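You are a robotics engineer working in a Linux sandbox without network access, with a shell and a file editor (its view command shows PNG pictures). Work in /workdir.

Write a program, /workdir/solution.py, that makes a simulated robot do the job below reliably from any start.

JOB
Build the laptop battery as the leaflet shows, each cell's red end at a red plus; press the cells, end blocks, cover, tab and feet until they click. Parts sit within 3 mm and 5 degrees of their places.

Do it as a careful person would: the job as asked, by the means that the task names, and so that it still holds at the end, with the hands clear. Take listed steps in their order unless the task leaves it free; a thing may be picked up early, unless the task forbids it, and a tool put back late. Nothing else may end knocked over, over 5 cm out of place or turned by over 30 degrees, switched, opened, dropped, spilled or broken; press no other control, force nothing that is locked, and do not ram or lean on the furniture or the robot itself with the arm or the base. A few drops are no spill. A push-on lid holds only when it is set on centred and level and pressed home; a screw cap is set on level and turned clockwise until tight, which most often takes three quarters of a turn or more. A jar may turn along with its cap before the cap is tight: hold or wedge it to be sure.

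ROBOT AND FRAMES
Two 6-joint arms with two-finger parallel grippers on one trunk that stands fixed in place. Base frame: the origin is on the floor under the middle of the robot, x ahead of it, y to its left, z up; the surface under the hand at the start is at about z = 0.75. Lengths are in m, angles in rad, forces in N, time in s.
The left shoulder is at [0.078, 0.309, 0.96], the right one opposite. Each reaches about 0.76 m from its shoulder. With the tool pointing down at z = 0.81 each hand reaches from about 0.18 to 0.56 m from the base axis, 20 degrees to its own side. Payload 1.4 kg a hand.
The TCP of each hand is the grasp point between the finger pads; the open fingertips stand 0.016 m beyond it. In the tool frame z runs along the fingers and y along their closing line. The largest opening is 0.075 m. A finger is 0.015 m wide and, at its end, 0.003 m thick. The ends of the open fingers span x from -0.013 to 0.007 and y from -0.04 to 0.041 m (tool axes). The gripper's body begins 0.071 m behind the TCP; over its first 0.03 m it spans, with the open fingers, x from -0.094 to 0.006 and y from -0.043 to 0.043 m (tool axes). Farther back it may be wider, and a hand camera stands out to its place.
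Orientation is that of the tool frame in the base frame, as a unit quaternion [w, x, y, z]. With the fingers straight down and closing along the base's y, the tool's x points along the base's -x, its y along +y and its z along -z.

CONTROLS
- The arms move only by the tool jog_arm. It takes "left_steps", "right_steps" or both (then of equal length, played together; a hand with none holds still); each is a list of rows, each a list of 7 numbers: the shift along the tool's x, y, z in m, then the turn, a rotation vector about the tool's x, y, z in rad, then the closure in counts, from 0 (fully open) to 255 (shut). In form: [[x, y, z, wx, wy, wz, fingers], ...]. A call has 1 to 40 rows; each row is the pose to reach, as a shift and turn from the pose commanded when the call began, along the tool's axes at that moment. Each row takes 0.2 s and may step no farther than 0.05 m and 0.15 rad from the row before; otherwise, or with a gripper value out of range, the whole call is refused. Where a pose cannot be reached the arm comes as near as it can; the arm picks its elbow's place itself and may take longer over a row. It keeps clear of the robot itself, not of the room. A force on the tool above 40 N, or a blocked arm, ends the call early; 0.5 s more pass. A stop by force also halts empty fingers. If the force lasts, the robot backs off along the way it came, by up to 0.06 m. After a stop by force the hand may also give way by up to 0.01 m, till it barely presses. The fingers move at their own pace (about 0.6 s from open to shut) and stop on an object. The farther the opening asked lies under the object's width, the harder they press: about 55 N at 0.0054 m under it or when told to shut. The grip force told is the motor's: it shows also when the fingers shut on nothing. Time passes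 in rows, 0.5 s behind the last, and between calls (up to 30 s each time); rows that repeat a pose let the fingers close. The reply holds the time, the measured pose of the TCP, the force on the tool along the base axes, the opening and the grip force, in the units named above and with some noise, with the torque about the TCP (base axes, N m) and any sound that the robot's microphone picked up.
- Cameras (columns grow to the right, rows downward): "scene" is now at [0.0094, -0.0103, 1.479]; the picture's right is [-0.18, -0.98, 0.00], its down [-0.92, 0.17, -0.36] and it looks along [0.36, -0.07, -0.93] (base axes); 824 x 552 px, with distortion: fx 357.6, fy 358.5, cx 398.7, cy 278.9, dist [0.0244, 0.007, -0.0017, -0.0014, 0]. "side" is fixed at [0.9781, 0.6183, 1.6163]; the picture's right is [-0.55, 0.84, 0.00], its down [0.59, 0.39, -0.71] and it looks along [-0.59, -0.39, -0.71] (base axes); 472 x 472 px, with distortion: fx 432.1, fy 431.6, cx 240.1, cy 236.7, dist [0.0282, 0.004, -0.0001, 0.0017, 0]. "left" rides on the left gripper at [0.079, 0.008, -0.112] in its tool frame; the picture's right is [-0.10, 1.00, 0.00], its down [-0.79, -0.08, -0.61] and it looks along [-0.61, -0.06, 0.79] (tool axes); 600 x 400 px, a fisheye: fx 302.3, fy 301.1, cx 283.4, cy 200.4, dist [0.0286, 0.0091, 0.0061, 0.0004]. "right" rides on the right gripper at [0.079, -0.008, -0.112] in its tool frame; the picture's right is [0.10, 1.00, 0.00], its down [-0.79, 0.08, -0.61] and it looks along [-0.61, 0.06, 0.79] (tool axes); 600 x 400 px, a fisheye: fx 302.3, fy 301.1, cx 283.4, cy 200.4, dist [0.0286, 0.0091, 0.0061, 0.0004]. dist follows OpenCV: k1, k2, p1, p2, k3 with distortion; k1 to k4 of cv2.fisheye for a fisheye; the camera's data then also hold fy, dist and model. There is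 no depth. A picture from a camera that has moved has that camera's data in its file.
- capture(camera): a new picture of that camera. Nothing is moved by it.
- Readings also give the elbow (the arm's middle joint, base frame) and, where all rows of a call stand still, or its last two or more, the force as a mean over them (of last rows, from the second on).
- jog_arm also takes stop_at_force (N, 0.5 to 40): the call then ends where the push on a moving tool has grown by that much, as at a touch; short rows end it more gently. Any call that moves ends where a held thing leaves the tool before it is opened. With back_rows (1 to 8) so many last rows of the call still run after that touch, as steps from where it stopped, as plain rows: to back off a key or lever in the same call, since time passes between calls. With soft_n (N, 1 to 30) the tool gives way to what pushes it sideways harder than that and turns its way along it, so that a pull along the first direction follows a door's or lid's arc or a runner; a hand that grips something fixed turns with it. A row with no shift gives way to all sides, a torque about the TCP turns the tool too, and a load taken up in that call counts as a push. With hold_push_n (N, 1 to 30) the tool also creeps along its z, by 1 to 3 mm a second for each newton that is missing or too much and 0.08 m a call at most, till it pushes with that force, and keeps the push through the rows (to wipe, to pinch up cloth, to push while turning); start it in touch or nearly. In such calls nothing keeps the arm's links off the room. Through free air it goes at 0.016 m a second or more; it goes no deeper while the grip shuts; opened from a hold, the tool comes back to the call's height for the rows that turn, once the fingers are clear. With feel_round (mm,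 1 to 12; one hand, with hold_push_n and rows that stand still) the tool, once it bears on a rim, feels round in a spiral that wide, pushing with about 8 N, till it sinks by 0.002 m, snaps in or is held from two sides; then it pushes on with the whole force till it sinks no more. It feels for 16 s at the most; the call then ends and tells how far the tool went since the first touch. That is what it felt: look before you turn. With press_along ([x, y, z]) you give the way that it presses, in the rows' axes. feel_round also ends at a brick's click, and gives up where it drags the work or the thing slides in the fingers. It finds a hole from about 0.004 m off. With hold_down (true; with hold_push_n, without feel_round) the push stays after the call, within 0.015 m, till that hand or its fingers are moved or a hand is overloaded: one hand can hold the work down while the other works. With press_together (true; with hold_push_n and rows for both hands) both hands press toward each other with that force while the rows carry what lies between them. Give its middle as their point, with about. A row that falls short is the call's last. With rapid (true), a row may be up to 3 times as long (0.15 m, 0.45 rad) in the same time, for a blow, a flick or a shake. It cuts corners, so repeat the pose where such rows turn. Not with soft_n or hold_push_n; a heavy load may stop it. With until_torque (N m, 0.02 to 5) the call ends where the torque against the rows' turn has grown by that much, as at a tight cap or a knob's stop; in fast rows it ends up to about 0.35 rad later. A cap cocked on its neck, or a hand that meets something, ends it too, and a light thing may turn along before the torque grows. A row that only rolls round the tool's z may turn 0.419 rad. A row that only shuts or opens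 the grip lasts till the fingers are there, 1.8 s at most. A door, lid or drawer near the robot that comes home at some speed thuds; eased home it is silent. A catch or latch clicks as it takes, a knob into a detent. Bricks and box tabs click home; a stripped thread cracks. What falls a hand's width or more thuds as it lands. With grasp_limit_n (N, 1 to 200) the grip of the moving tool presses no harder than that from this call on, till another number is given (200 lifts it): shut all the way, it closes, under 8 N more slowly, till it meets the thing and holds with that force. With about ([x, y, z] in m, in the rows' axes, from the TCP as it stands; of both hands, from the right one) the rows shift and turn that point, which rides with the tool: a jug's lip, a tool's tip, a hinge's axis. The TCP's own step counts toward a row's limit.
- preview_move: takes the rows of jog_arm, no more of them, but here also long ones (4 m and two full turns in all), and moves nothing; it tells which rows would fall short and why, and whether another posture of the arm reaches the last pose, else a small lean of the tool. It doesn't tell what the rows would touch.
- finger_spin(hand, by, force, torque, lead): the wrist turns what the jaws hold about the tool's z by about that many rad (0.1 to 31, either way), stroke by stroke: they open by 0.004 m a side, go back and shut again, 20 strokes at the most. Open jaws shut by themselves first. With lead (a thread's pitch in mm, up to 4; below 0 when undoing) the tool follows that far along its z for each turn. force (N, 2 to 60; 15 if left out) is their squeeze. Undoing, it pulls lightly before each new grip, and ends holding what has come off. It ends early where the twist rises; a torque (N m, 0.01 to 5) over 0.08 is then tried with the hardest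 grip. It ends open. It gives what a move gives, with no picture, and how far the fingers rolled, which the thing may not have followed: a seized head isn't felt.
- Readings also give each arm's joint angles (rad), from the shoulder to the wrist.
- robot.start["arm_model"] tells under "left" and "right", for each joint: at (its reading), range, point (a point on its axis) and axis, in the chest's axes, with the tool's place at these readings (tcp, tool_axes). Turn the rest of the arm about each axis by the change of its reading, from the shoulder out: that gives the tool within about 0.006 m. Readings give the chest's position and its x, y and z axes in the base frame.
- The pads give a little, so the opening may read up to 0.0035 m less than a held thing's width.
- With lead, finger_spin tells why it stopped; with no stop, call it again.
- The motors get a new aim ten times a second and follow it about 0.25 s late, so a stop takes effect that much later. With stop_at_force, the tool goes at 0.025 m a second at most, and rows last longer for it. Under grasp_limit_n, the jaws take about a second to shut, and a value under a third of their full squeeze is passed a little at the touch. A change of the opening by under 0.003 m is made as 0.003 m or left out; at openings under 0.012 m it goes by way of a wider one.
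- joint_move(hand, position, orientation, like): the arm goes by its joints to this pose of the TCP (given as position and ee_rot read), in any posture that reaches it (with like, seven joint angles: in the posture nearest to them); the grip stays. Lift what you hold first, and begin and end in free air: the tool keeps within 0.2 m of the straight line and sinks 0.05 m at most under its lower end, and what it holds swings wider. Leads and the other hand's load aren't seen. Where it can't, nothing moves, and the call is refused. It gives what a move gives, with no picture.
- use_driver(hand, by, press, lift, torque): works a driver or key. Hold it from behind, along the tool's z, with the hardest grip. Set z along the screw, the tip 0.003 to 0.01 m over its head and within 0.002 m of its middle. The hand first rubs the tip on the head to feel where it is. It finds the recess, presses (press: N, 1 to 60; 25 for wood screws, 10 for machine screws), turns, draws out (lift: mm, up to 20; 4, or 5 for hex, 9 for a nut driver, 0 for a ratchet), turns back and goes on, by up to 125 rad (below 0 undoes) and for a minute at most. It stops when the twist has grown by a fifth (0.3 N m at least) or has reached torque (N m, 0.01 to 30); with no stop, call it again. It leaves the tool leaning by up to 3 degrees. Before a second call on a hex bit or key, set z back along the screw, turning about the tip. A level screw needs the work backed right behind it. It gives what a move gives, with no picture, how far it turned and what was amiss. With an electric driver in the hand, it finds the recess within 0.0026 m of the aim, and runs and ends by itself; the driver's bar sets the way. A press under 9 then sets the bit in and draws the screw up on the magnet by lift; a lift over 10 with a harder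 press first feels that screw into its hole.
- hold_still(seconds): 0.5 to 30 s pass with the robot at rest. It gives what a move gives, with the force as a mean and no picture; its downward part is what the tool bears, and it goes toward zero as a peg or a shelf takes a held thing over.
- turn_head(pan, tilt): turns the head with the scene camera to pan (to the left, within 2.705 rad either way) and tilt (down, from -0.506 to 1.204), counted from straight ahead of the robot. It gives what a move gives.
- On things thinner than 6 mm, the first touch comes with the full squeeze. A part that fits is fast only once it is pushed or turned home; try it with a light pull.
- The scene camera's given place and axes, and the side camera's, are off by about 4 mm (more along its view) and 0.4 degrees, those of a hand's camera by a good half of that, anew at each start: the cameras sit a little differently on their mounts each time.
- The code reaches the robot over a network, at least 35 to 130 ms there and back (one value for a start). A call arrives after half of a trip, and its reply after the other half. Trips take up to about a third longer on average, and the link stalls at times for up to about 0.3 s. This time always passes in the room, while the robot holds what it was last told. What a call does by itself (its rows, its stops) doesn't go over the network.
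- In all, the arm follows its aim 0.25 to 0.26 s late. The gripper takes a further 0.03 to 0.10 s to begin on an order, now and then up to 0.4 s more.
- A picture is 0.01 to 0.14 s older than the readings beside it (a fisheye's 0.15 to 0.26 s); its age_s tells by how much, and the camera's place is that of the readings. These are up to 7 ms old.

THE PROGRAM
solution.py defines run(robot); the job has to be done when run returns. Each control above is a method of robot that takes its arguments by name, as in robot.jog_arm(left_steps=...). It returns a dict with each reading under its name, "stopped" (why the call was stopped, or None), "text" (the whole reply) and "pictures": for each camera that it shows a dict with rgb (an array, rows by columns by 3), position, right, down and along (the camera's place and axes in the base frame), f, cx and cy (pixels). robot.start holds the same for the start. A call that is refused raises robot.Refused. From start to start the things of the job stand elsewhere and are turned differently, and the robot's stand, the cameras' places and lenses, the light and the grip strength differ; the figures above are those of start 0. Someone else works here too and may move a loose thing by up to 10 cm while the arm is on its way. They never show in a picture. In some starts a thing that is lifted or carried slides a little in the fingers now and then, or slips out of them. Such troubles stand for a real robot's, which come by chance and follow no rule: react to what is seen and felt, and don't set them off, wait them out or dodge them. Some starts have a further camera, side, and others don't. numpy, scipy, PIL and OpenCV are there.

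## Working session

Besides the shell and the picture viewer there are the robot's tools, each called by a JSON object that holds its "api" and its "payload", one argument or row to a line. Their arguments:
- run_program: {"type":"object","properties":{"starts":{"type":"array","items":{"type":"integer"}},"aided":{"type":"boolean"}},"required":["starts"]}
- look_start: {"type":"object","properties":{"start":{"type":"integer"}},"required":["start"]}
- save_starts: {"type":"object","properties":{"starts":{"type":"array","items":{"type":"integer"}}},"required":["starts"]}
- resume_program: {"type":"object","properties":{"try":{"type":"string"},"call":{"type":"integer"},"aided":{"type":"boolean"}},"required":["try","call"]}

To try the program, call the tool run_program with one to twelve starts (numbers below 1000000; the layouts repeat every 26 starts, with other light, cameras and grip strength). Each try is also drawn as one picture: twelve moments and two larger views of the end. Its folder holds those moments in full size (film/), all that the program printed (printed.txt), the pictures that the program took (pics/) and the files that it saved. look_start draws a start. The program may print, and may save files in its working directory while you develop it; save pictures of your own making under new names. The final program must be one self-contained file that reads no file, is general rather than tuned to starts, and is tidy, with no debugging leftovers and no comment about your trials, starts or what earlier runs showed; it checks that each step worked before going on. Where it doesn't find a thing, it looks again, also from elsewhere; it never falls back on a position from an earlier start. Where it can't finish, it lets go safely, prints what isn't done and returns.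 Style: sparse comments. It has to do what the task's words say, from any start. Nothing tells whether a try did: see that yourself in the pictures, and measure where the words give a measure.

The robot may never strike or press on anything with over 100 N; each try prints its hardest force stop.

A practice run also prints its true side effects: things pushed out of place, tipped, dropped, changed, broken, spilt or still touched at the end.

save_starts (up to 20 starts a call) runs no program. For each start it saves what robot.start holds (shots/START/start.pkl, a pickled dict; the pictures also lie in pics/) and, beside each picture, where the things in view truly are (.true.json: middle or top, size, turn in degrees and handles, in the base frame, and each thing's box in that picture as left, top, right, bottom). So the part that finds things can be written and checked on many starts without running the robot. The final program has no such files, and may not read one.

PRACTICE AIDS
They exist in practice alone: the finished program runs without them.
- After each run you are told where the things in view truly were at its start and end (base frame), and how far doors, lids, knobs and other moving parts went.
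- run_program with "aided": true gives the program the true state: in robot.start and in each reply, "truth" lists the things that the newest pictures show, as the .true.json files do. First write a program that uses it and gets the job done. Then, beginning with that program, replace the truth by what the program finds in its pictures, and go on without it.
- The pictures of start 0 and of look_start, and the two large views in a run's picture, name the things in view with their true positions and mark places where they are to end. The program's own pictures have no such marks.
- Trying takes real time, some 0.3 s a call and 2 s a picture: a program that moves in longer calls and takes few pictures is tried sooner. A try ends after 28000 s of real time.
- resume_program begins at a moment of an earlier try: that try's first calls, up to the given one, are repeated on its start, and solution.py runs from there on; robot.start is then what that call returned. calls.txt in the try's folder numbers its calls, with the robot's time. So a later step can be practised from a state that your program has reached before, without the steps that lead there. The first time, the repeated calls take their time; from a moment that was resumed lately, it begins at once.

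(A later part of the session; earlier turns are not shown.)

```bash
cd /workdir && ls && wc -l src/* && cat src/90_job.py
```

```text
dev
pics
runs
shots
solution.py
src
start0
tmp
    72 src/10_math.py
    61 src/20_kin.py
    86 src/30_solid.py
   182 src/40_world.py
   172 src/50_vision.py
   259 src/55_find.py
   353 src/60_arm.py
   261 src/70_plan.py
   260 src/80_scene.py
   354 src/90_job.py
  2060 total
# ---------------------------------------------------------------- the job

GRIP_FORCE, PRESS_FORCES = 40, (14, 20, 26, 31, 36)
PRESS_POINT, CELL_UNDER_TIPS = np.array([5.8, 0, 15.5]), np.array([1.5, 0, 24.7])


class Job:
    """Fills the seats in the leaflet's order."""

    def __init__(self, robot):
        self.robot, self.scene, self.planner, self.last_move, self.pops = robot, Scene(robot), None, None, 0

    def heard(self, sound):
        return sum(line.count(sound) for arm in self.scene.arms for line in arm.heard)

    @property
    def clicked(self):
        return self.heard("snap") + self.heard("click") > 0

    def forget_sounds(self):
        self.pops += self.heard("pop")
        for arm in self.scene.arms:
            arm.heard.clear()

    def check_hold(self, arm, view, covs):
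        """Measures how the part lies in the fingers; a wider covariance wins only if it fits clearly better."""
        turn, believed, least = np.kron(np.eye(2), arm.tool[:3, :3]), arm.tool @ arm.hold, 0.2
        for cov in (turn @ cov @ turn.T for cov in covs):
            fit = align(view, arm.load.model, believed, cov, self.scene.fixed + self.scene.loose(), 2.0)
            note("hold", f"{fit.score:.2f}/{fit.count}", turn.T @ offset(fit.T, believed), arm.width)
            if fit.score > least and plausible(offset(fit.T, believed), cov):
                arm.hold, least = inv(arm.tool) @ fit.T, fit.score + 0.08

    def pick(self, part, move):
        scene, arm, planned = self.scene, move.arm, part.T
        arm.opening = self.planner.opening(part, move)
        scene.reach(arm, pose(22 * way_out(move.take)) @ move.take)
        part.missed.append(move.take)
        if not scene.refine(part, scene.look(arm), spread((1.5, 1.5, 0.3), (0.7, 0.7, 2))) and len(part.missed) % 2:
            raise Trouble(f"the {part.kind.name} is not under the fingers")
        take = part.T @ inv(planned) @ move.take
        arm.land(take)
        arm.grip(0, grasp_limit_n=GRIP_FORCE)
        note("width", arm.width, move.width, self.planner.opening(part, move) - move.width)
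        if abs(arm.width + PAD_GIVE - move.width) > 1.8:
            arm.grip(min(max(move.width, arm.width) + move.gap, OPEN))
            arm.back_off()
            raise Trouble(f"the grasp of the {part.kind.name} failed")
        scene.parts.remove(part)
        arm.load, arm.hold, self.last_move, part.missed, part.tries = part, move.hold, move, [], 0
        view = scene.look(arm)
        arm.hold = nudged(move.hold, offset(inv(arm.tool) @ part.T, inv(take) @ part.T) * (1, 0, 1, 0, 1, 0))
        self.check_hold(arm, view, [spread((0.8, 0.4, 0.5), (0.5, 1.5, 0.5))])
        arm.back_off()

    def look_at_load(self, arm):
        """The part may lie as believed or have slid, and a long one may have swung round the fingertips."""
        view, kind, swing = self.scene.look(arm), arm.load.kind, lever(FINGER_TIP * EZ, arm.hold[:3, 3])
        covs = [spread((0.5, 0.3, 0.4), (0.4, 1.5, 0.4)), spread((3, 0.3, 3), (0.5, 4, 0.5))]
        if kind is not FOOT:  # grey on grey shows too little
            self.check_hold(arm, view, covs + [swing @ spread((4, 0.6, 4), (1, 10, 1)) @ swing.T] * (kind in (BOARD, COVER)))

    def bring(self, arm, target):
        """Carries the part to above the target and makes sure that it is still held, and how."""
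        for _ in range(3):
            hold = arm.hold
            self.scene.reach(arm, raised(target @ inv(hold), 22))
            if abs(arm.width + PAD_GIVE - self.last_move.width) > 4:
                raise Trouble(f"the {arm.load.kind.name} has slipped out")
            self.look_at_load(arm)
            if plausible(offset(arm.hold, hold), spread(1.2, 1.2)):
                return

    def let_go(self, arm, gap):
        part = arm.load
        part.T, part.charts = arm.tool @ arm.hold, []
        part.top = part.T[:3, 2]
        arm.load = None
        self.scene.parts.append(part)
        arm.grip(min(arm.width + PAD_GIVE + gap, OPEN))
        arm.back_off()

    def set_down(self, arm, target):
        self.bring(arm, target)
        T = target @ inv(arm.hold)
        arm.bear([(raised(T, 6), np.zeros(3), 3), (T, -EZ, 3), (T, -EZ, 1)], arm.hold[:3, 3])
        note("set down", offset(arm.tool, T))
        if offset(arm.tool, T)[2] > 6:
            arm.back_off()
            self.scene.survey()
            self.scene.blocked.append(arm.load.kind.hull.moved(target))
            raise Trouble(f"something lies where the {arm.load.kind.name} was to be put down")
        self.let_go(arm, PICK_GAP)

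    def ease_in(self, arm, seat, target, signs, pull):
        """Comes down beside the seat with the leading edge low, drags that edge against the far rim, and levels."""
        size, axes = seat.kind.size, self.scene.battery.T[:3, :2]
        sole, T = target[:3, 3] - EZ * size[2] / 2, target @ inv(arm.hold)

        def tool_at(shift, height):
            slope = axes @ (np.sign(shift) * np.clip(seat.dip / size[:2], -8 * DEG, 8 * DEG))
            return pose(sole + axes @ shift + EZ * (height - sole[2]), np.cross(slope, EZ)) @ pose(-sole) @ T

        shift, legs, drag = signs * np.sum([slide for slide, _ in seat.slides], 0), [], np.zeros(3)
        arm.go(tool_at(shift, seat.slides[0][1] + 13), 10, rest=0)
        for slide, height in seat.slides:
            sinking = height < seat.slides[0][1]
            kept = np.zeros(3) if sinking else 0.3 * drag
            legs += [(tool_at(shift, height - 0.3), kept, 4), (tool_at(shift, height), kept - (2.5 if sinking else 1.2) * EZ, 2)]
            moved_on = pose(-axes @ (signs * slide)) @ tool_at(shift, height)
            drag = kept - pull * axes @ unit(np.sign(signs * slide))
            legs += [(moved_on, drag - 1.2 * EZ, 4), (moved_on, drag - 0.5 * EZ, 1)]
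            shift = shift - signs * slide
        legs += [(moved_on, 0.3 * drag - seat.weight * EZ, 2), (T, 0.3 * drag - seat.weight * EZ, 5), (T, np.zeros(3), 2)]
        arm.bear(legs, apply(inv(T), sole))
        note("read", offset(arm.tool @ arm.hold, target))

    def went_in(self, arm, seat, target):
        """Looks whether the held part is in its seat. The load bends the arm, so the calibration must not learn from this."""
        calibration = copy.deepcopy(arm.calibration)
        arm.calibration.fade(0, 2)
        self.look_at_load(arm)
        miss = offset(arm.tool @ arm.hold, self.scene.battery.T @ target)
        note("eased in", self.signs, miss, arm.heard, arm.tool @ arm.hold, truth=seat.kind)
        arm.calibration = calibration
        self.scene.battery.cov = self.scene.battery.cov + sliding(0.6, 0.2)
        slack = {FOOT: 2, TAB: 2, CELL: (6, 4.5)}.get(seat.kind, 4)
        rim = {FOOT: 1.1, TAB: 1.1, CELL: 2.0, COVER: 1.7}.get(seat.kind, 2.7)
        return self.clicked or bool(np.all(np.abs(miss[:2]) < slack) and miss[2] < rim)

    def insert(self, arm, seat, target):
        """Eases the part into its seat, from another side whenever it is left riding on a rim."""
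        battery = self.scene.battery
        self.forget_sounds()
        for attempt, (x, y) in enumerate(seat.signs):
            self.bring(arm, battery.T @ target)
            lean = battery.T[:3, 1] @ arm.tool[:3, 2]
            if abs(lean) > 0.22 and seat.kind not in (GAUGE, BLOCK):  # a leaning tool can drag a part, but hardly shove it
                y = np.sign(lean)
            if seat.kind is CELL:
                x *= -arm.chain.sign
            self.signs = np.array([x, y]) * 1.0  # dbg
            try:
                self.ease_in(arm, seat, battery.T @ target, np.array([x, y]), seat.drag + attempt // 2)
            except OutOfReach:
                continue
            if self.went_in(arm, seat, target):
                sunk = apply(arm.tool, HAND_POINTS)[:, 2].min() < 21  # a finger between two parts would prise one out
                note("tips", apply(arm.tool, HAND_POINTS)[:, 2].min())
                return self.let_go(arm, (2.6 if sunk else 5) if arm.width > 62 else 9 if seat.clicks else 3.2)
            arm.back_off(15)
        raise Trouble(f"the {seat.name} does not go in")

    def press(self, part, seat):
        """Presses the part with the fingertips, harder each time, until it clicks.

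        A cell rolls away under an edge and tips over its middle: it takes the flat of two fingertips, well apart.
        """
        place, point, uphill = part.place + EZ * part.kind.size[2] / 2, PRESS_POINT, np.zeros(3)
        if part.kind is CELL:
            uphill = part.T[:3, 0] * np.clip(np.round(part.T[2, 0] / 0.09), -1, 1)
            place, point = np.r_[(self.scene.battery.T @ seat.T)[:2, 3], part.place[2] + 0.8] + 10 * uphill, CELL_UNDER_TIPS
        arm, T = self.scene.aim(place, point, **seat.posture)
        down = -EZ - 0.7 * (part.kind is CELL) * T[:3, 2] * (1, 1, 0) / T[2, 2]
        arm.opening = 26 if part.kind is CELL else 6
        self.scene.reach(arm, raised(T, 16))
        arm.bear([(raised(T, 4), np.zeros(3), 3), (T, np.zeros(3), 2), (T, 3 * down, 2)], point)
        note("touch", offset(arm.tool, T), T)
        T = arm.tool
        with contextlib.suppress(Trouble):
            for force in PRESS_FORCES:
                if not self.clicked:
                    push = force * down - 3 * uphill
                    arm.bear([(T, push, 5), (T, push, 2), (T, 2 * down, 2)], point)
                    note("press", force, offset(arm.tool, T), arm.heard)
                    T = raised(T, min(offset(arm.tool, T)[2], 0))
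            arm.back_off()
        arm.regain_step()

    def push(self, place, way, distance):
        """Pushes at a place on the side of something with the shut fingertips."""
        arm, T = self.scene.aim(place, FINGER_TIP * EZ)
        points = apply(T, HAND_POINTS) - place
        T = pose(-way * np.max(points[points[:, 2] < 10] @ way) - EZ * points[:, 2].min()) @ T
        arm.opening = 0
        self.scene.reach(arm, pose(-5 * way) @ T)
        arm.follow([(arm.joints_for(pose(distance * way) @ T), 2.5)], rest=1)
        arm.follow([(arm.joints_for(pose(-5 * way) @ arm.tool), 5)], rest=0)
        arm.back_off()

    def reseat_shell(self):
        """Looks at both ends of the shell in turn, and pushes it back in if it has been lifted onto a bracket.

        Small shifts come first, as they line it up with the brackets. The soft arm reaches farther with each push.
        """
        scene, fine, pushes = self.scene, 0, np.zeros(len(SHELL_HANDLES))
        for end in (125, -125) * 6:
            astray = scene.shell_astray(scene.look_at(np.array([end, 0, 10]), (10, 0, 60)))
            fine = fine + 1 if astray is None else 0
            if fine == 2:
                return
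            if astray is not None:
                normals = SHELL_NORMALS @ scene.shell_home[:3, :3].T
                shifts = np.sum((apply(astray, SHELL_HANDLES) - apply(scene.shell_home, SHELL_HANDLES)) * normals, 1)
                i = np.where(shifts >= min(1.8, shifts.max()), pushes + shifts / 100, np.inf).argmin()
                pushes[i] += 1
                note("push shell", i, shifts[i])
                self.push(apply(astray, SHELL_HANDLES[i]), -normals[i], shifts[i] + 3 + 6 * min(pushes[i], 4))
                scene.battery.T, scene.battery.cov = scene.shell_home, sliding(1, 0.4)
        raise Trouble("the shell is out of its brackets")

    def look_at_seat(self, seat):
        scene = self.scene
        look = functools.partial(scene.look_at, apply(scene.battery.T, seat.T[:3, 3]), PRESS_POINT + 35 * EZ, (0,), **seat.posture)
        view = look()
        if scene.shell_astray(view) is None:
            return view
        self.reseat_shell()
        return look()

    def lies_in(self, part, seat, height):
        """Looks whether the part lies in its seat, at most so high above its place."""
        scene, view = self.scene, self.look_at_seat(seat)
        place = min((scene.battery.T @ T for T in seat.ways), key=lambda T: norm(T[:3, 0] - part.T[:3, 0]))
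        near, far = (align(view, part.model, raised(place, height / n), n * seat.doubt, scene.fixed + scene.loose(part), 2.0) for n in (1, 2))
        fit = far if far.score > near.score + 0.05 else near
        miss = offset(fit.T, place)
        note("in seat", f"{near.score:.2f} {far.score:.2f}", miss, fit.T, truth=seat.kind)
        if fit.score < (0.25 if seat.clicks else 0.34):
            return False
        part.T, most_turn = fit.T, (np.inf, 15, 6) if seat.kind is CELL else 8 if height else 4
        return bool(np.all(np.abs(miss[:2]) < seat.slack) and miss[2] < height + 2 and np.all(np.abs(miss[3:]) / DEG < most_turn))

    def plan(self, seat, part):
        """The part to use and its next move, planned from a close look."""
        scene = self.scene
        self.planner = planner = Planner(scene, seat)
        for _ in range(8):
            if not scene.count(seat.kind):
                scene.search(seat.kind)
            if part not in scene.parts:
                part = min((other for other in scene.parts if other.kind is seat.kind), key=planner.ease)
            part.tries += 1
            if part.tries > 4 and part.kind in (FOOT, GAUGE):  # it may be no more than a pale patch
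                scene.forget(part, part.place)
            elif scene.inspect(part):
                move = planner.move(part)
                if move:
                    note("plan", move.arm.side, move.cost, move.final, "take", move.take, "leave", move.leave)
                    return part, move
                note("no way")
                part = None
        raise Trouble(f"no {seat.kind.name} is to be found where it can be grasped")

    def fetch(self, seat):
        """Carries a part to its seat, with as many changes of grasp as that takes."""
        part = None
        for _ in range(6):
            part, move = self.plan(seat, part)
            target, battery = move.leave @ move.hold, self.scene.battery.T
            self.pick(part, move)
            if move.final:
                self.insert(move.arm, seat, inv(battery) @ target)
                return part
            part.detours += 1
            self.set_down(move.arm, target)
        raise Trouble(f"no grasp brings the {seat.kind.name} to its seat")

    def settle(self, part, seat):
        """Presses the part home if it has to click, and tells whether it is seated."""
        if not seat.clicks:
            return self.lies_in(part, seat, 0)
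        if not self.clicked and (part.top[2] > 0 or part.kind is CELL) and self.lies_in(part, seat, seat.proud):
            self.press(part, seat)
            part.presses += 1
            if part.presses % 2 == 0 and part.kind in (FOOT, TAB):  # these look the same upside down, but then never click
                part.top = -part.top
        return self.clicked

    def part_at(self, seat):
        return next((part for part in self.scene.parts if part.kind is seat.kind and norm(part.place - seat.T[:3, 3]) < 14), None)

    def fill(self, seat, attempt):
        scene = self.scene
        if attempt % 3 == 2:
            self.reseat_shell()
        elif attempt:
            self.look_at_seat(seat)
        if attempt and not self.part_at(seat):
            scene.survey()
            scene.scan((0, 0, 0), seat.kind)
        part = self.part_at(seat)
        if not (part and self.settle(part, seat)):
            part = self.fetch(seat)
            if not self.settle(part, seat):
                raise Trouble(f"the {seat.name} is not seated")
        scene.parts.remove(part)
        scene.wanted.remove(seat.kind)
        scene.battery.model = scene.battery.model + moved(seat.kind.solids, seat.T)
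        self.forget_sounds()

    def secure(self, filled):
        """A pop means that a part has come loose: presses those that lie open again, the nearest first, until one clicks."""
        first = next((i for i, seat in enumerate(filled) if seat.kind is COVER), 0)
        for seat in sorted(filled[first:], key=lambda seat: norm((seat.T - filled[-1].T)[:2, 3] * (1, 3)) or 100):
            if self.pops and seat.clicks:
                self.look_at_seat(seat)
                self.press(Part(seat.kind, self.scene.battery.T @ raised(seat.T, seat.proud / 2)), seat)
                self.pops -= self.clicked
                self.forget_sounds()
        self.pops = 0

    def recover(self):
        """Brings the arms back under control and puts down whatever they hold."""
        for arm in self.scene.arms:
            if not arm.parked:
                arm.regain_step()
            if arm.load and abs(arm.width + PAD_GIVE - self.last_move.width) > 4:
                arm.load = None
            if arm.load:
                T = self.planner.aside(arm.load, self.last_move)
                level = T @ self.last_move.hold
                self.set_down(arm, level if np.isfinite(arm.strain_at(level @ inv(arm.hold))) else T @ arm.hold)

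    def persist(self, step, arguments):
        """Tries the step with each argument in turn until it works."""
        for argument in arguments:
            try:
                self.recover()
                step(argument)
                return True
            except (Trouble, self.robot.Refused) as trouble:
                print(f"Trouble: {trouble}")
                note("TROUBLE", trouble)
        return False

    def build(self):
        """Returns the seats that stay empty."""
        if not self.persist(self.scene.get_bearings, (0.0, -0.3, 0.3)):
            return SEATS
        for i, seat in enumerate(SEATS):
            if skip(self, seat): continue  # dbg
            note("=====", seat.name)
            if not self.persist(functools.partial(self.fill, seat), range(14)):
                return SEATS[i:]
            self.persist(self.secure, [SEATS[:i + 1]] * 3)
        return []


def run(robot):
    job = Job(robot)
    empty = job.build()
    job.persist(job.scene.park, [None] * 3)
    print("Not done: " + ", ".join(seat.name for seat in empty) if empty else "The battery is built.")
```

```bash
cd /workdir && cat src/60_arm.py
```

```text
# ---------------------------------------------------------------- the arms

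STIFFNESS = np.array([80.0, 80, 80, 10, 10, 10])
DRAG, DRAG_PER_LOAD = np.array([7, 8, 7, 10, 11.5, 12.5]) / 1000, np.array([0, 1.8, 1.3, 6, 6, 0]) / 1000
DROOP, LATE_ROWS = np.array([0, 4.5, 3.5, -1, 0, 0]) / 1000, np.array([0, 0, 0, 0.6, 0.6, 0.6])
DRIFT = np.array([245.0, 0, -45])
OPEN, PAD_GIVE, GOOD_FIT = 75.0, 0.7, 0.3


class Trouble(Exception):
    """A step did not go as planned."""


class OutOfReach(Trouble):
    """A pose was not even tried."""


def weight_torques(chain, q):
    T, points, axes = chain.frames(q)
    middles = np.array([points[0], points[1:3].mean(0), points[2:4].mean(0), points[3:5].mean(0),
                        *apply(T, [(-44, 0, -140), (-25, 0, -88)])])
    weights = np.array([0, 1.3, 1.0, 0.45, 0.35, 0.58]) * 9.81e-3
    moments = np.array([weights[j:] @ (middles[j:] - points[j]) for j in range(6)])
    return moments[:, 0] * axes[:, 1] - moments[:, 1] * axes[:, 0]


def lever(start, end):
    """Turns a step of a rigid thing at one point into its step at another."""
    L = np.eye(6)
    L[:3, 3:] = np.cross(end - start, np.eye(3))
    return L


def way_out(T):
    """The direction nearest to straight up in which open fingers slide off a part."""
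    closing = T[..., :3, 1]
    return unit(EZ - closing * closing[..., 2:])


def strain(q):
    """How awkward a posture is: a stretched arm aims badly. Infinite where it is out of range."""
    room = np.minimum(q - JOINT_LOW, JOINT_HIGH - q)
    cost = 6 * np.maximum(1.1 - q[..., 2], 0) ** 2 + np.sum(np.maximum(0.4 - room, 0), -1)
    return np.where(np.all(room > (0.1, 0.1, 0.22, 0.1, 0.1, 0.1), -1), cost, np.inf)


class Calibration:
    """A Kalman filter for how the true tool pose follows from the joint readings.

    Its rows of six: the arm's stand, joint zeros, sag, backlash, the tool's seat, and two passing errors.
    """
    PRIOR = np.array([[11, 11, 4, 0.008, 0.008, 0.01], [0.012, 0.012, 0.009, 0.05, 0.03, 0.055],
                      [0, 0.0004, 0.001, 0.003, 0.003, 0], [0.001, 0, 0, 0.0015, 0.0015, 0.0015],
                      [0.6, 0.4, 0.6, 0.004, 0.004, 0.004]])
    PASSING = np.array([[0.002, 0.001, 0.001, 0.002, 0.002, 0.004], [0.4, 0.4, 0.4, 0.001, 0.001, 0.001]])

    def __init__(self, chain, bench_pose):
        self.chain, self.stand = chain, inv(bench_pose) @ pose(chain.root)
        self.x = np.zeros((7, 6))
        self.x[2:4] = np.array([[0, 0.8, 0.5, 9, 3, 0], [2, 0, 0, 1, 1, 3]]) / 1000
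        self.P = np.diag(np.vstack([self.PRIOR, self.PASSING]).ravel() ** 2)

    @property
    def base(self):
        return nudged(self.stand, self.x[0]) @ pose(-self.chain.root)

    @property
    def seat(self):
        return nudged(np.eye(4), self.x[4] + self.x[6])

    def factors(self, q, heading):
        load = weight_torques(self.chain, q)
        return np.array([np.ones(6), load, np.tanh(load / 0.03 - 2 * heading), np.zeros(6), np.ones(6)])

    def bend(self, q, heading):
        return np.sum(self.x[1:6] * self.factors(q, heading), 0)

    def drift(self, q):
        """The shift that goes with each radian of the wrist's zero; it fades as the elbow straightens."""
        zero = self.x[1, 3]
        share = np.clip((q[..., 2] - FOREARM_BEND - 1.2 * zero) / max(0.8, 11 * abs(zero)), 0, 1)
        return share[..., None] * DRIFT

    def tool(self, q, heading):
        return self.base @ pose(self.x[1, 3] * self.drift(q)) @ self.chain.forward(q + self.bend(q, heading)) @ self.seat

    def rough_joints(self, T, passes=3):
        T, q = inv(self.base) @ T @ inv(self.seat), np.full(6, 0.9)
        place = T[..., :3, 3].copy()
        for _ in range(passes):
            T[..., :3, 3] = place - self.x[1, 3] * self.drift(q)
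            q = self.chain.inverse(T) - self.x[1]
        return q

    def joints(self, T, heading):
        q = self.rough_joints(T, 8)
        return q + self.x[1] - self.bend(q, heading) if np.all(np.isfinite(q)) else q

    def sensitivity(self, q, heading):
        T = self.tool(q, heading)
        by_joint = np.kron(np.eye(2), self.stand[:3, :3]) @ self.chain.jacobian(q + self.x[1])
        blocks = [lever(self.stand[:3, 3], T[:3, 3])] + [by_joint * f for f in self.factors(q, heading)]
        blocks[1][:3, 3] += self.stand[:3, :3] @ self.drift(q)
        blocks[4] = np.kron(np.eye(2), T[:3, :3])
        return np.hstack(blocks + [blocks[4]])

    def restart(self, q, heading, T):
        """Gives up its certainty and jumps to the tool's pose as seen."""
        P, H = np.diag(np.vstack([self.PRIOR, self.PASSING]).ravel() ** 2), self.sensitivity(q, heading)
        gain = P @ H.T @ np.linalg.inv(H @ P @ H.T + spread(1.5, 0.5))
        for _ in range(2):
            self.x += (gain @ offset(T, self.tool(q, heading))).reshape(-1, 6)
        self.P = P - gain @ H @ P

    def fade(self, keep, size=1.0):
        """Lets the passing errors decay to this share, and allows for new ones."""
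        scale = np.r_[np.ones(30), np.full(12, keep)]
        self.x[5:] *= keep
        self.P = self.P * np.outer(scale, scale)
        self.P += np.diag(np.r_[self.PRIOR.ravel() * 0.02, self.PASSING.ravel() * size] ** 2) * (1 - keep ** 2)


class Arm:
    """Moves one hand in the work frame, leading each joint by what its friction holds back."""

    def __init__(self, robot, side):
        self.robot, self.side, self.chain = robot, side, Chain(side)
        self.calibration, self.heard = None, []
        self.heading, self.trim = np.zeros(6), np.zeros((3, 6))
        self.take(robot.start)
        self.command, self.in_step, self.seen_at = self.q, False, self.q
        self.opening, self.load, self.hold, self.parked = OPEN, None, None, True
        self.parking = self.chain.inverse(pose((200, -430 * self.chain.sign, 960)) @ turned(EY, np.pi))
        self.ready = np.r_[0.1 * self.chain.sign, self.parking[1:]]
        self.mount = inv(self.read_pose) @ told_pose(robot.start["pictures"][side])

    def take(self, reply):
        w, x, y, z = reply[self.side + "_ee_rot"]
        self.read_pose = pose(np.array(reply[self.side + "_position"]) * 1000, Rotation.from_quat([x, y, z, w]).as_matrix())
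        q = self.chain.joints(reply[self.side + "_joint angles"])
        J = self.chain.jacobian(q)[:3]
        miss = self.read_pose[:3, 3] - self.chain.forward(q)[:3, 3]
        self.q = q + J.T @ np.linalg.solve(J @ J.T + 1e4 * np.eye(3), miss)
        self.width = reply[self.side + "_grip_width"] * 1000
        self.force = np.array(reply[self.side + "_ft_force"])
        self.reply = reply
        self.heard += [line for line in reply.get("text", "").splitlines() if line.startswith("heard")]

    @property
    def tool(self):
        return self.calibration.tool(self.q, self.heading)

    def joints_for(self, T, heading=None):
        q = self.calibration.joints(T, self.heading if heading is None else heading)
        if not np.all((q > JOINT_LOW) & (q < JOINT_HIGH)):
            raise OutOfReach(f"the {self.side} hand cannot reach")
        return q

    def lifted(self, shift, q):
        """Joint angles that lift the tool from a posture by the shift or, at the end of its reach, by the shoulder alone."""
        try:
            return self.joints_for(pose(shift) @ self.calibration.tool(q, self.heading))
        except OutOfReach:
            return q - np.eye(6)[1] * norm(shift) / 500

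    def strain_at(self, T):
        room = self.chain.room(inv(self.calibration.base) @ T)
        return np.where(room > 0, strain(self.calibration.rough_joints(T)) + (np.maximum(25 - room, 0) / 10) ** 3, np.inf)

    def pointing(self, point, in_tool, twist=0.0, lean=0.0, facing=None):
        """The pose that puts a point of the tool on a point, leaning out little more than asked, and its cost."""
        x, y, _ = point - self.calibration.stand[:3, 3] if facing is None else facing
        leans = np.arange(lean, 49, 2) * DEG
        poses = np.array([pose(point, EZ * np.arctan2(y, x)) @ turned(EY, np.pi - a) for a in leans])
        poses = poses @ turned(EZ, twist * DEG) @ pose(-np.array(in_tool))
        costs = self.strain_at(poses) + 2 * leans
        costs[[LEAFLET.distance(apply(T, hand_outline(OPEN))).min() < 10 for T in poses]] = np.inf
        return poses[costs.argmin()], costs.min()

    def lead(self, q, heading):
        drag = DRAG + DRAG_PER_LOAD * np.abs(weight_torques(self.chain, q))
        return heading * drag - DROOP + self.trim[heading.astype(int), range(6)]

    def swing(self, q):
        """A joint move, which also makes the commanded pose known."""
        T = self.chain.forward(q)
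        self.take(self.robot.joint_move(hand=self.side, position=(T[:3, 3] / 1000).tolist(),
                                        orientation=np.roll(Rotation.from_matrix(T[:3, :3]).as_quat(), 1).tolist()))
        self.command, self.in_step = q, not self.reply["stopped"]

    def send(self, commands, **options):
        """Plays joint commands, a row each, with more rows where a step is too long."""
        rows = [self.command]
        for q in np.clip(commands, JOINT_LOW, JOINT_HIGH):
            step = offset(self.chain.forward(q), self.chain.forward(rows[-1]))
            rows += list(np.linspace(rows[-1], q, 2 + int(max(norm(step[:3]) / 45, norm(step[3:]) / 0.14)))[1:])
        for first in range(1, len(rows), 40):
            back = inv(self.chain.forward(self.command))
            steps = [offset(back @ self.chain.forward(q), np.eye(4)) / (1000, 1000, 1000, 1, 1, 1) for q in rows[first:first + 40]]
            counts = float(np.clip(255 * (1 - self.opening / OPEN), 0, 255))
            self.take(self.robot.jog_arm(**{self.side + "_steps": [[*s.tolist(), counts] for s in steps]}, **options))
            self.command = rows[first:first + 40][-1]
            if self.reply["stopped"] or "out of reach" in self.reply["text"]:
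                self.command, self.in_step = self.q, False
                raise Trouble(f"the {self.side} arm stopped short: {self.reply['stopped'] or 'out of reach'}")

    def follow(self, legs, rest=2):
        """Goes through (joint readings, mm per row) legs and learns from where the last one ends."""
        commands, start, run = [], self.q, np.zeros(6)
        for end, pace in legs:
            step = offset(self.chain.forward(end), self.chain.forward(start))
            count = 1 + int(max(norm(step[:3]), 300 * norm(step[3:]), 300 * np.abs(end - start).max()) / pace)
            heading = np.where(np.abs(end - start) > 0.0015, np.sign(end - start), self.heading)
            run, self.heading = run * (heading == self.heading) + np.abs(end - start), heading
            commands += list(np.linspace(start + self.lead(start, heading), end + self.lead(end, heading), count + 1)[1:])
            start = end
        self.send(commands + commands[-1:] * rest)
        if rest > 1 and np.abs(start - self.q).max() > 0.06:
            self.command, self.in_step = self.q, False
            raise Trouble(f"the {self.side} arm did not arrive")
        if rest > 1 and pace < 10:
            self.trim[self.heading.astype(int), range(6)] += 0.25 * np.clip(start - self.q, -0.01, 0.01) * (run > 0.012)

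    def go(self, T, pace=40.0, rest=2):
        """A joint-space move that eases in over its last stretch."""
        end = self.joints_for(T)
        way = max(norm(T[:3, 3] - self.tool[:3, 3]), 300 * np.abs(end - self.q).max(), 1)
        legs = [(end + (self.q - end) * left / way, min(pace, fast)) for left, fast in ((32, 40), (12, 20)) if way > left + 3]
        self.follow(legs + [(end, min(pace, 4.5))], rest)

    def land(self, T):
        """Comes down to a pose, again if the joints stick too far from it."""
        trim = self.trim.copy()
        for slack in (1.3, 1.6, 2.0, 3.0):
            self.go(T, 5)
            miss = offset(self.tool, T)
            note("landed", miss)
            if abs(miss[2]) < slack and norm(miss[:2]) < slack + 1:
                return
            self.back_off(12)
        self.trim = trim
        raise Trouble(f"something is in the way of the {self.side} hand")

    def lowest(self, T):
        return apply(T, self.outline)[:, 2].min()

    @property
    def outline(self):
        held = [apply(self.hold, self.load.kind.hull.corners)] if self.load else []
        return np.vstack([hand_outline(max(self.width, self.opening)), *held])

    @property
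    def held_solids(self):
        return moved(self.load.model, self.tool @ self.hold) if self.load else []

    def cruise(self, end, height):
        """Rises to the height and swings to the joint angles, over what is low and round the leaflet."""
        if self.lowest(self.tool) < height - 6:
            self.follow([(self.lifted(EZ * (height - self.lowest(self.tool)), self.q), 20)], rest=0)
        outline, path = self.outline, np.linspace(self.q, end, 3 + int(np.abs(end - self.q).max() / 0.11))[1:-1]
        for q in path:
            for _ in range(50):
                points = apply(self.calibration.tool(q, self.heading), outline)
                if LEAFLET.distance(points).min() < 30:
                    q[0] -= 0.01
                elif points[:, 2].min() < height - 3 or min(clearance(points, LAPTOPS), self.chain.room(self.chain.forward(q))) < 14:
                    q[1] -= 0.01
                else:
                    break
        self.follow([(q, 42) for q in path] + [(end, 15)])

    def bear(self, legs, point):
        """Goes through (pose, force, rows) legs, bearing with that force on what a point of the tool touches."""
        commands, last, start = [], self.q, self.q
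        for T, force, rows in legs:
            q = self.joints_for(T)
            torques = force @ lever(T[:3, 3], apply(T, point))[:3] @ self.calibration.sensitivity(q, self.heading)[:, 30:36] / 1000
            end = q + (1 / STIFFNESS + self.calibration.x[2]) * torques
            self.heading = np.where(np.abs(end - start) > 0.002, np.sign(end - start), self.heading)
            self.heading[1] = 1
            path = np.linspace(start, end, rows + 1)[1:] + self.lead(q, self.heading)
            commands += [*path[:-1] + (q - last) / rows * LATE_ROWS, path[-1]]
            last, start = q, end
        self.send(commands)

    def back_off(self, distance=25.0):
        self.follow([(self.lifted(distance * way_out(self.tool), self.q), 12)], rest=1)

    def regain_step(self):
        """After a stop the commanded pose is unknown: rises into free air and sets it anew."""
        for attempt in range(4):
            if self.in_step:
                return
            with contextlib.suppress(Trouble):
                if self.lowest(self.tool) < 50:
                    self.send([self.lifted(30 * EZ, self.q)] * 2)
            with contextlib.suppress(self.robot.Refused):
                self.swing(self.q + (self.parking - self.q) * attempt / 3)

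    def grip(self, opening, **options):
        """Moves the fingers once the joints are relaxed: their jolt would set a joint going that is still being led."""
        self.send([self.q - DROOP])
        self.opening = opening
        self.send([self.command] * 2, **options)

    def picture(self):
        view = View(self.robot.capture(camera=self.side)["pictures"][self.side], self.mount)
        view.hide(hand_solids(self.width)[:5], 3)
        self.calibration.fade(0.9 * np.exp(-norm(self.q - self.seen_at) / 0.3))
        self.seen_at, view.T = self.q, self.tool @ self.mount
        return view

    def fit_mount(self, view):
        """Finds where the camera sits from the outline of the open fingers; blending two pictures evens out what lies behind."""
        blend = View(self.robot.start["pictures"][self.side], self.mount)
        blend.rgb = (blend.rgb + view.rgb) @ np.full((3, 3), 1 / 6, np.float32)
        blend.hide([box((-94, 7), both(65), (-68, -53))], 8)
        fingers, backdrop = finger_solids(OPEN), [box(both(2000), both(2000), (300, 310), GREY)]
        fits = [align(blend, fingers, pose(depth * self.mount[:3, 2]), spread(2, 0.2), backdrop, 2.5) for depth in (-5, 0, 5)]
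        fit = align(blend, fingers, max(fits, key=lambda fit: fit.score).T, spread(2, 0.1), backdrop, 2.0, search=False)
        note("mount", fit.score, fit.T)
        return inv(fit.T) @ self.mount

    def relocate(self, view, bench, battery, others):
        """Seeks the camera's pose far and wide, and starts the calibration anew if one fits clearly better."""
        trial, fits = copy.copy(view), []
        for cov in (spread(0.7, 0.2), spread(11, 3), spread(8, 2), spread(5, 1)):
            pivot = pose(apply(trial.T, 120 * EZ))
            fits.append(align(trial, moved(bench + battery, inv(pivot)), pivot, cov, others, 4.0))
            trial.T = pivot @ inv(fits[-1].T) @ trial.T
        if fits[-1].count > (300 if fits[0].score < 0.35 else 700) and fits[-1].score > max(1.25 * fits[0].score, 0.42):
            before, after = (align(seen, bench, np.eye(4), spread(1, 0.3), battery + others, 4.0) for seen in (view, trial))
            note("RELOCATE", *(f"{f.score:.2f}/{f.count}" for f in (fits[0], fits[-1], before, after)), offset(trial.T @ inv(self.mount), self.tool))
            if after.score > before.score or before.count < 40:  # else it is the shell that has moved
                self.calibration.restart(self.q, self.heading, trial.T @ inv(self.mount))
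                view.T = self.tool @ self.mount

    def register(self, view, body, others):
        """Fits a body to the picture and shares the correction between the body and the calibration."""
        filter_ = self.calibration
        H = lever(self.tool[:3, 3], body.T[:3, 3]) @ filter_.sensitivity(self.q, self.heading)
        S = H @ filter_.P @ H.T + body.cov + spread(0.12, 0.04)
        fit = align(view, body.model, body.T, S, others, 4.0)
        if fit.score > GOOD_FIT:
            gain = np.linalg.inv(S)
            pull, learnt = gain @ offset(fit.T, body.T), gain @ (S - fit.cov) @ gain
            filter_.x -= (filter_.P @ H.T @ pull).reshape(-1, 6)
            filter_.P -= filter_.P @ H.T @ learnt @ H @ filter_.P
            body.T, body.cov = nudged(body.T, body.cov @ pull), body.cov - body.cov @ learnt @ body.cov
            view.T = self.tool @ self.mount
        self.last_fit = fit  # dbg
```

```bash
cd /workdir && cat src/80_scene.py
```

```text
# ---------------------------------------------------------------- keeping track of the bench

SWEEP = [(x, y, 0) for x in (340, 220, 90, -40, -180, -300) for y in (50, -120)]
SHELL_HANDLES = np.array([(100 * s, 29.5 * t, 4) for s, t in SIDES] + [(134.2, 0, 4), (-134.2, 0, 4)])
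SHELL_NORMALS = np.array([t * EY for _, t in SIDES] + [EX, -EX])


def sliding(shift, turn_deg):
    """The covariance of something that stays flat on its support."""
    return spread((shift, shift, shift / 20), (turn_deg / 20, turn_deg / 20, turn_deg))


def align_widely(view, model, T, others):
    """The fit near the pose, unless one farther off is clearly better."""
    near = far = align(view, model, T, spread(1, 0.4), others)
    for size in (2, 1):
        far = align(view, model, far.T, spread((3, 4, 2), (3, 1, 1.5)) * size ** 2, others)
    return far if far.score > near.score + 0.05 else near


class Scene:
    """What lies where, as the cameras show it. One arm works at a time while the other is parked."""

    def __init__(self, robot):
        self.robot, self.arms = robot, [Arm(robot, side) for side in ("right", "left")]
        self.table, *fittings = bench_solids()
        self.bench = Body(fittings, np.eye(4), np.zeros((6, 6)))
        self.battery = Body(shell_solids(), np.eye(4), sliding(0.5, 0.2))
        self.wanted, self.parts, self.doubts, self.blocked = [seat.kind for seat in SEATS], [], [], []

    @property
    def fixed(self):
        return [self.table] + CLUTTER + self.bench.solids + self.battery.solids

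    @property
    def free_height(self):
        return 14 + max(22, *(solid.corners[:, 2].max() for solid in self.battery.solids + self.loose()))

    def loose(self, but=None):
        return [part.hull for part in self.parts if part is not but]

    def park(self, but=None):
        for arm in self.arms:
            if arm is not but and not arm.parked:
                arm.cruise(arm.ready, self.free_height + 10)
                arm.swing(arm.parking)
                arm.parked = True

    def reach(self, arm, T):
        """Brings the tool to a pose from above."""
        self.park(arm)
        if arm.parked:
            arm.swing(arm.ready)
        arm.parked, rise = False, max(self.free_height - arm.lowest(T), 0)
        arm.cruise(arm.lifted(EZ * rise * (rise > 4), arm.joints_for(T)), self.free_height)
        if rise > 4:
            arm.go(T, 10)

    def head_view(self):
        """The head camera's view, placed by the mat and the shell, and the work frame in the base frame."""
        self.park()
        picture = self.robot.capture(camera="scene")["pictures"]["scene"]
        view = View(picture, told_pose(picture))
        frame = find_mat(view)
        view.T = inv(frame) @ view.T
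        fit = align(view, self.bench.model + self.battery.solids, np.eye(4), spread(6, (0.4, 0.4, 1.5)), [self.table])
        view.T, frame = inv(fit.T) @ view.T, frame @ fit.T
        view.hide([PLATFORM.moved(inv(frame))], 3)
        note("head view", fit.score, view=view)
        if fit.score < 0.2:
            raise Trouble("the mat is not in sight")
        return view, pose((*frame[:2, 3], MAT_HEIGHT), EZ * np.arctan2(frame[1, 0], frame[0, 0]))

    def get_bearings(self, pan):
        for arm in self.arms:
            arm.swing(arm.parking)
            arm.parked = True
        self.robot.turn_head(pan=pan, tilt=1.05)
        view, frame = self.head_view()
        self.parts = []
        self.adopt(self.chart(view), self.wanted)
        for arm in self.arms:
            arm.calibration = Calibration(arm.chain, frame)
        for arm in self.arms[::-1]:
            view = self.calibrate(arm)
        self.check_polarity(view)

    def calibrate(self, arm):
        self.park(arm)
        for i, (x, y, z, twist, lean) in enumerate(((170, -70, 85, 0, -10), (170, -50, 70, -55, 0), (110, -30, 65, 40, 10))):
            T, cost = arm.pointing(np.array([x * arm.chain.sign, y, z]), (0, 0, 0), twist * arm.chain.sign, lean)
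            if np.isfinite(cost):
                self.reach(arm, T)
                view = self.look(arm, first=i == 0)
        return view

    def check_polarity(self, view):
        """Turns the plan round if the red pluses lie at the other end of the bays."""
        marks = apply(self.battery.T, [[(x + side, y, FLOOR) for x, y in BAYS] for side in (24, -24)])
        rgb, seen = view.sample(view.project(marks))
        plus, minus = np.sum(tone(rgb)[..., 1] * seen.all(0), 1)
        note("polarity", plus, minus, seen.all(0).sum())
        if minus > plus + 1:
            self.battery.T = self.battery.T @ turned(EZ, np.pi)

    def look(self, arm, first=False):
        """A hand camera's view; the bench and the battery in it correct the arm's calibration."""
        view = arm.picture()
        if first:
            arm.mount = arm.fit_mount(view)
            view.T = arm.tool @ arm.mount
        before = arm.tool  # dbg
        rest = [self.table] + CLUTTER + self.loose() + arm.held_solids
        self.battery.cov = self.battery.cov + sliding(0.15, 0.05)
        arm.relocate(view, self.bench.solids, self.battery.solids, rest)
        fits = []  # dbg
        for body, other in itertools.permutations((self.bench, self.battery)):
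            arm.register(view, body, other.solids + rest)
            fits.append(arm.last_fit)  # dbg
        note("look", arm.side[0], *(f"{f.score:.2f}/{f.count}" for f in fits), offset(arm.tool, before), view=view)
        return view

    def aim(self, place, in_tool, twists=(0,), **posture):
        """The arm that best puts a point of its tool on the place, and its pose."""
        options = [(arm, *arm.pointing(place, in_tool, twist, **posture), twist) for arm in self.arms for twist in twists]
        arm, T, cost, _ = min(options, key=lambda option: option[2] + 0.6 * option[0].parked + abs(option[3]) / 150)
        if not np.isfinite(cost):
            raise OutOfReach("a place is out of reach")
        return arm, T

    def look_at(self, place, in_tool, twists=(0, -50, 50, -90, 90), **posture):
        arm, T = self.aim(np.r_[max(place[0], -275), place[1:]], in_tool, twists, **posture)
        arm.opening = OPEN
        self.reach(arm, raised(T, max(self.free_height - arm.lowest(T), 0)))
        return self.look(arm)

    def forget(self, part, place):
        self.parts.remove(part)
        self.doubts.append((part.kind, place))

    def doubted(self, kind, place):
        return any(kind is other and norm(place[:2] - there[:2]) < 12 for other, there in self.doubts)

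    def chart(self, view):
        """The view's chart, without the fixed things that could be mistaken for parts."""
        chart, landmarks = Chart(view), [solid for solid in self.bench.solids if solid.colour == CREAM] + self.battery.solids
        if chart.close:
            chart.explain(landmarks)
        chart.leave_out([LEAFLET] + landmarks * (not chart.close))
        chart.seen = chart.clear
        return chart

    def adopt(self, chart, kinds, standard=0.5):
        """Adds such parts as the chart shows; they may displace small pale guesses that no close look has borne out."""
        sure = [part.hull for part in self.parts if part.sure or part.kind in kinds or part.kind not in (FOOT, GAUGE)]
        for kind, T in find_parts(chart, kinds, sure, self.doubted, (standard,) if chart.close else (0.45, 0.3, 0.15, 0.02)):
            self.parts.append(Part(kind, T))
            note("found", kind.name, T, truth=kind)

    def survey(self):
        """Lists the parts anew with the head camera, except those that a close look has borne out."""
        chart = self.chart(self.head_view()[0])
        self.parts, missing = [part for part in self.parts if part.sure], list(self.wanted)
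        for part in self.parts + [arm.load for arm in self.arms if arm.load]:
            if part.kind in missing:
                missing.remove(part.kind)
        self.adopt(chart, missing)

    def scan(self, place, kind, standard=0.5):
        """Looks for one more part of the kind with a hand camera, from high above the place."""
        self.adopt(self.chart(self.look_at(np.array(place), (-10, 0, 120))), [kind], standard)

    def search(self, kind):
        """Looks for a part with the head camera, then with the hand cameras all over the bench."""
        if sum(other is kind for other, _ in self.doubts) < 4:
            self.survey()
        for standard, place in itertools.product((0.5, 0.33), SWEEP):
            if not self.count(kind):
                self.scan(place, kind, standard)
        if not self.count(kind):
            self.doubts = []
            raise Trouble(f"no {kind.name} is to be seen")

    def count(self, kind):
        return sum(part.kind is kind for part in self.parts)

    def by_battery(self, part):
        return clearance(apply(part.T, part.kind.points) * (1, 1, 0), [cuboid((*2 * SHELL_HALF, 50)).moved(self.battery.T)]) < 8

    def chart_of(self, part, view):
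        chart = self.chart(view)
        chart.leave_out([other.hull for other in self.parts if other is not part and (other.sure or norm(other.place - part.place) > 12)])
        return chart

    def measure(self, part, view):
        """Finds how the part lies from this view and the earlier ones, and tells whether there is a trace of it."""
        kind = part.kind
        chart = self.chart_of(part, view)
        part.charts.append(chart)
        fit = locate(kind, part.charts, part.T)
        propped = self.by_battery(part) or len(part.missed) > 1
        if propped:
            heights = relief(self.bench.solids + self.battery.solids + [other.hull for other in self.parts if other.sure and other is not part])
            fit = max((search_propped(kind, part.charts, T, heights) for T in (fit.T, part.T)), key=lambda fit: fit.score)
        note("measure", kind.name, fit.score / fit.count, chart.shows(kind, fit.T), fit.T, truth=kind)
        part.sure = chart.shows(kind, fit.T) or propped and self.shows(chart, part, fit.T)
        if clearance(fit.T[None, :3, 3], self.battery.solids) < -3 or not (part.sure or fit.score > 0.2 * fit.count):
            return False
        part.T = right_way_up(part, fit.T)
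        lengthwise = np.r_[part.T[:3, 0] * kind.size[0] / 50, 0, 0, 0]
        self.refine(part, view, (spread(1.5, 3) if propped else spread((1, 1, 0.3), (1, 1, 2))) + np.outer(lengthwise, lengthwise))
        return True

    def refine(self, part, view, cov):
        """Fits the part's edges near its pose, and tells whether it is there."""
        fit = align(view, part.model, part.T, cov, self.fixed + self.loose(part), 2.0)
        there = fit.score > 0.34 or fit.score > 0.2 and self.shows(self.chart_of(part, view), part, fit.T)
        note("refine", part.kind.name, f"{fit.score:.2f}/{fit.count}", there, fit.T, truth=part.kind)
        if there and plausible(offset(fit.T, part.T), cov):
            part.T = fit.T
        return there

    def shows(self, chart, part, T):
        """Whether the part shows at that pose, so far as nothing hides it."""
        sight = apply(T, part.kind.points) - chart.eye
        return chart.shows(part.kind, T, cast(self.fixed + self.loose(part), chart.eye, unit(sight))[0] > norm(sight) - 3)

    def inspect(self, part):
        """Measures a part from above, and from the side too unless it lies plainly flat. Forgets it if it is not there."""
        expected = part.place
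        for _ in range(2):
            part.charts, place = [], part.place
            there = self.measure(part, self.look_at(place, (35, 0, 60)))
            if norm(part.place - place) < 15:
                break
        if there and (part.T[2, 2] < 0.99 or part.missed or not part.sure or self.by_battery(part)):
            with contextlib.suppress(OutOfReach):
                there = self.measure(part, self.look_at(part.place, (0, 0, 55), (-45, 45)))
        if there and part.sure:
            self.parts = [other for other in self.parts if other.sure or part.hull.distance(other.place[None])[0] > 0]
            return True
        self.forget(part, expected)
        self.adopt(part.charts[0], [part.kind])
        return False

    @property
    def shell_home(self):
        return turned(EZ, np.pi * (self.battery.T[0, 0] < 0))

    def shell_astray(self, view):
        """The shell's pose if it seems to ride on one of its brackets, else None."""
        fittings = [solid for solid in self.bench.model if solid.middle[2] > 0]
        rest = [self.table, *CLUTTER, *self.loose(), *(solid for solid in self.bench.model if solid not in fittings)]
        bench = align_widely(view, fittings, np.eye(4), self.battery.solids + rest)
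        shell = align_widely(view, self.battery.model, self.battery.T, fittings + rest)
        T = inv(bench.T) @ shell.T
        shifts = apply(T, SHELL_HANDLES) - apply(self.shell_home, SHELL_HANDLES)
        note("shell", *(f"{fit.score:.2f}/{fit.count}" for fit in (bench, shell)), T)
        sure = min(bench.score, shell.score) > 0.35 and bench.count > 40 and shell.count > 250
        return T if sure and np.any(np.abs(shifts) > (4, 4, 3.5)) else None
```

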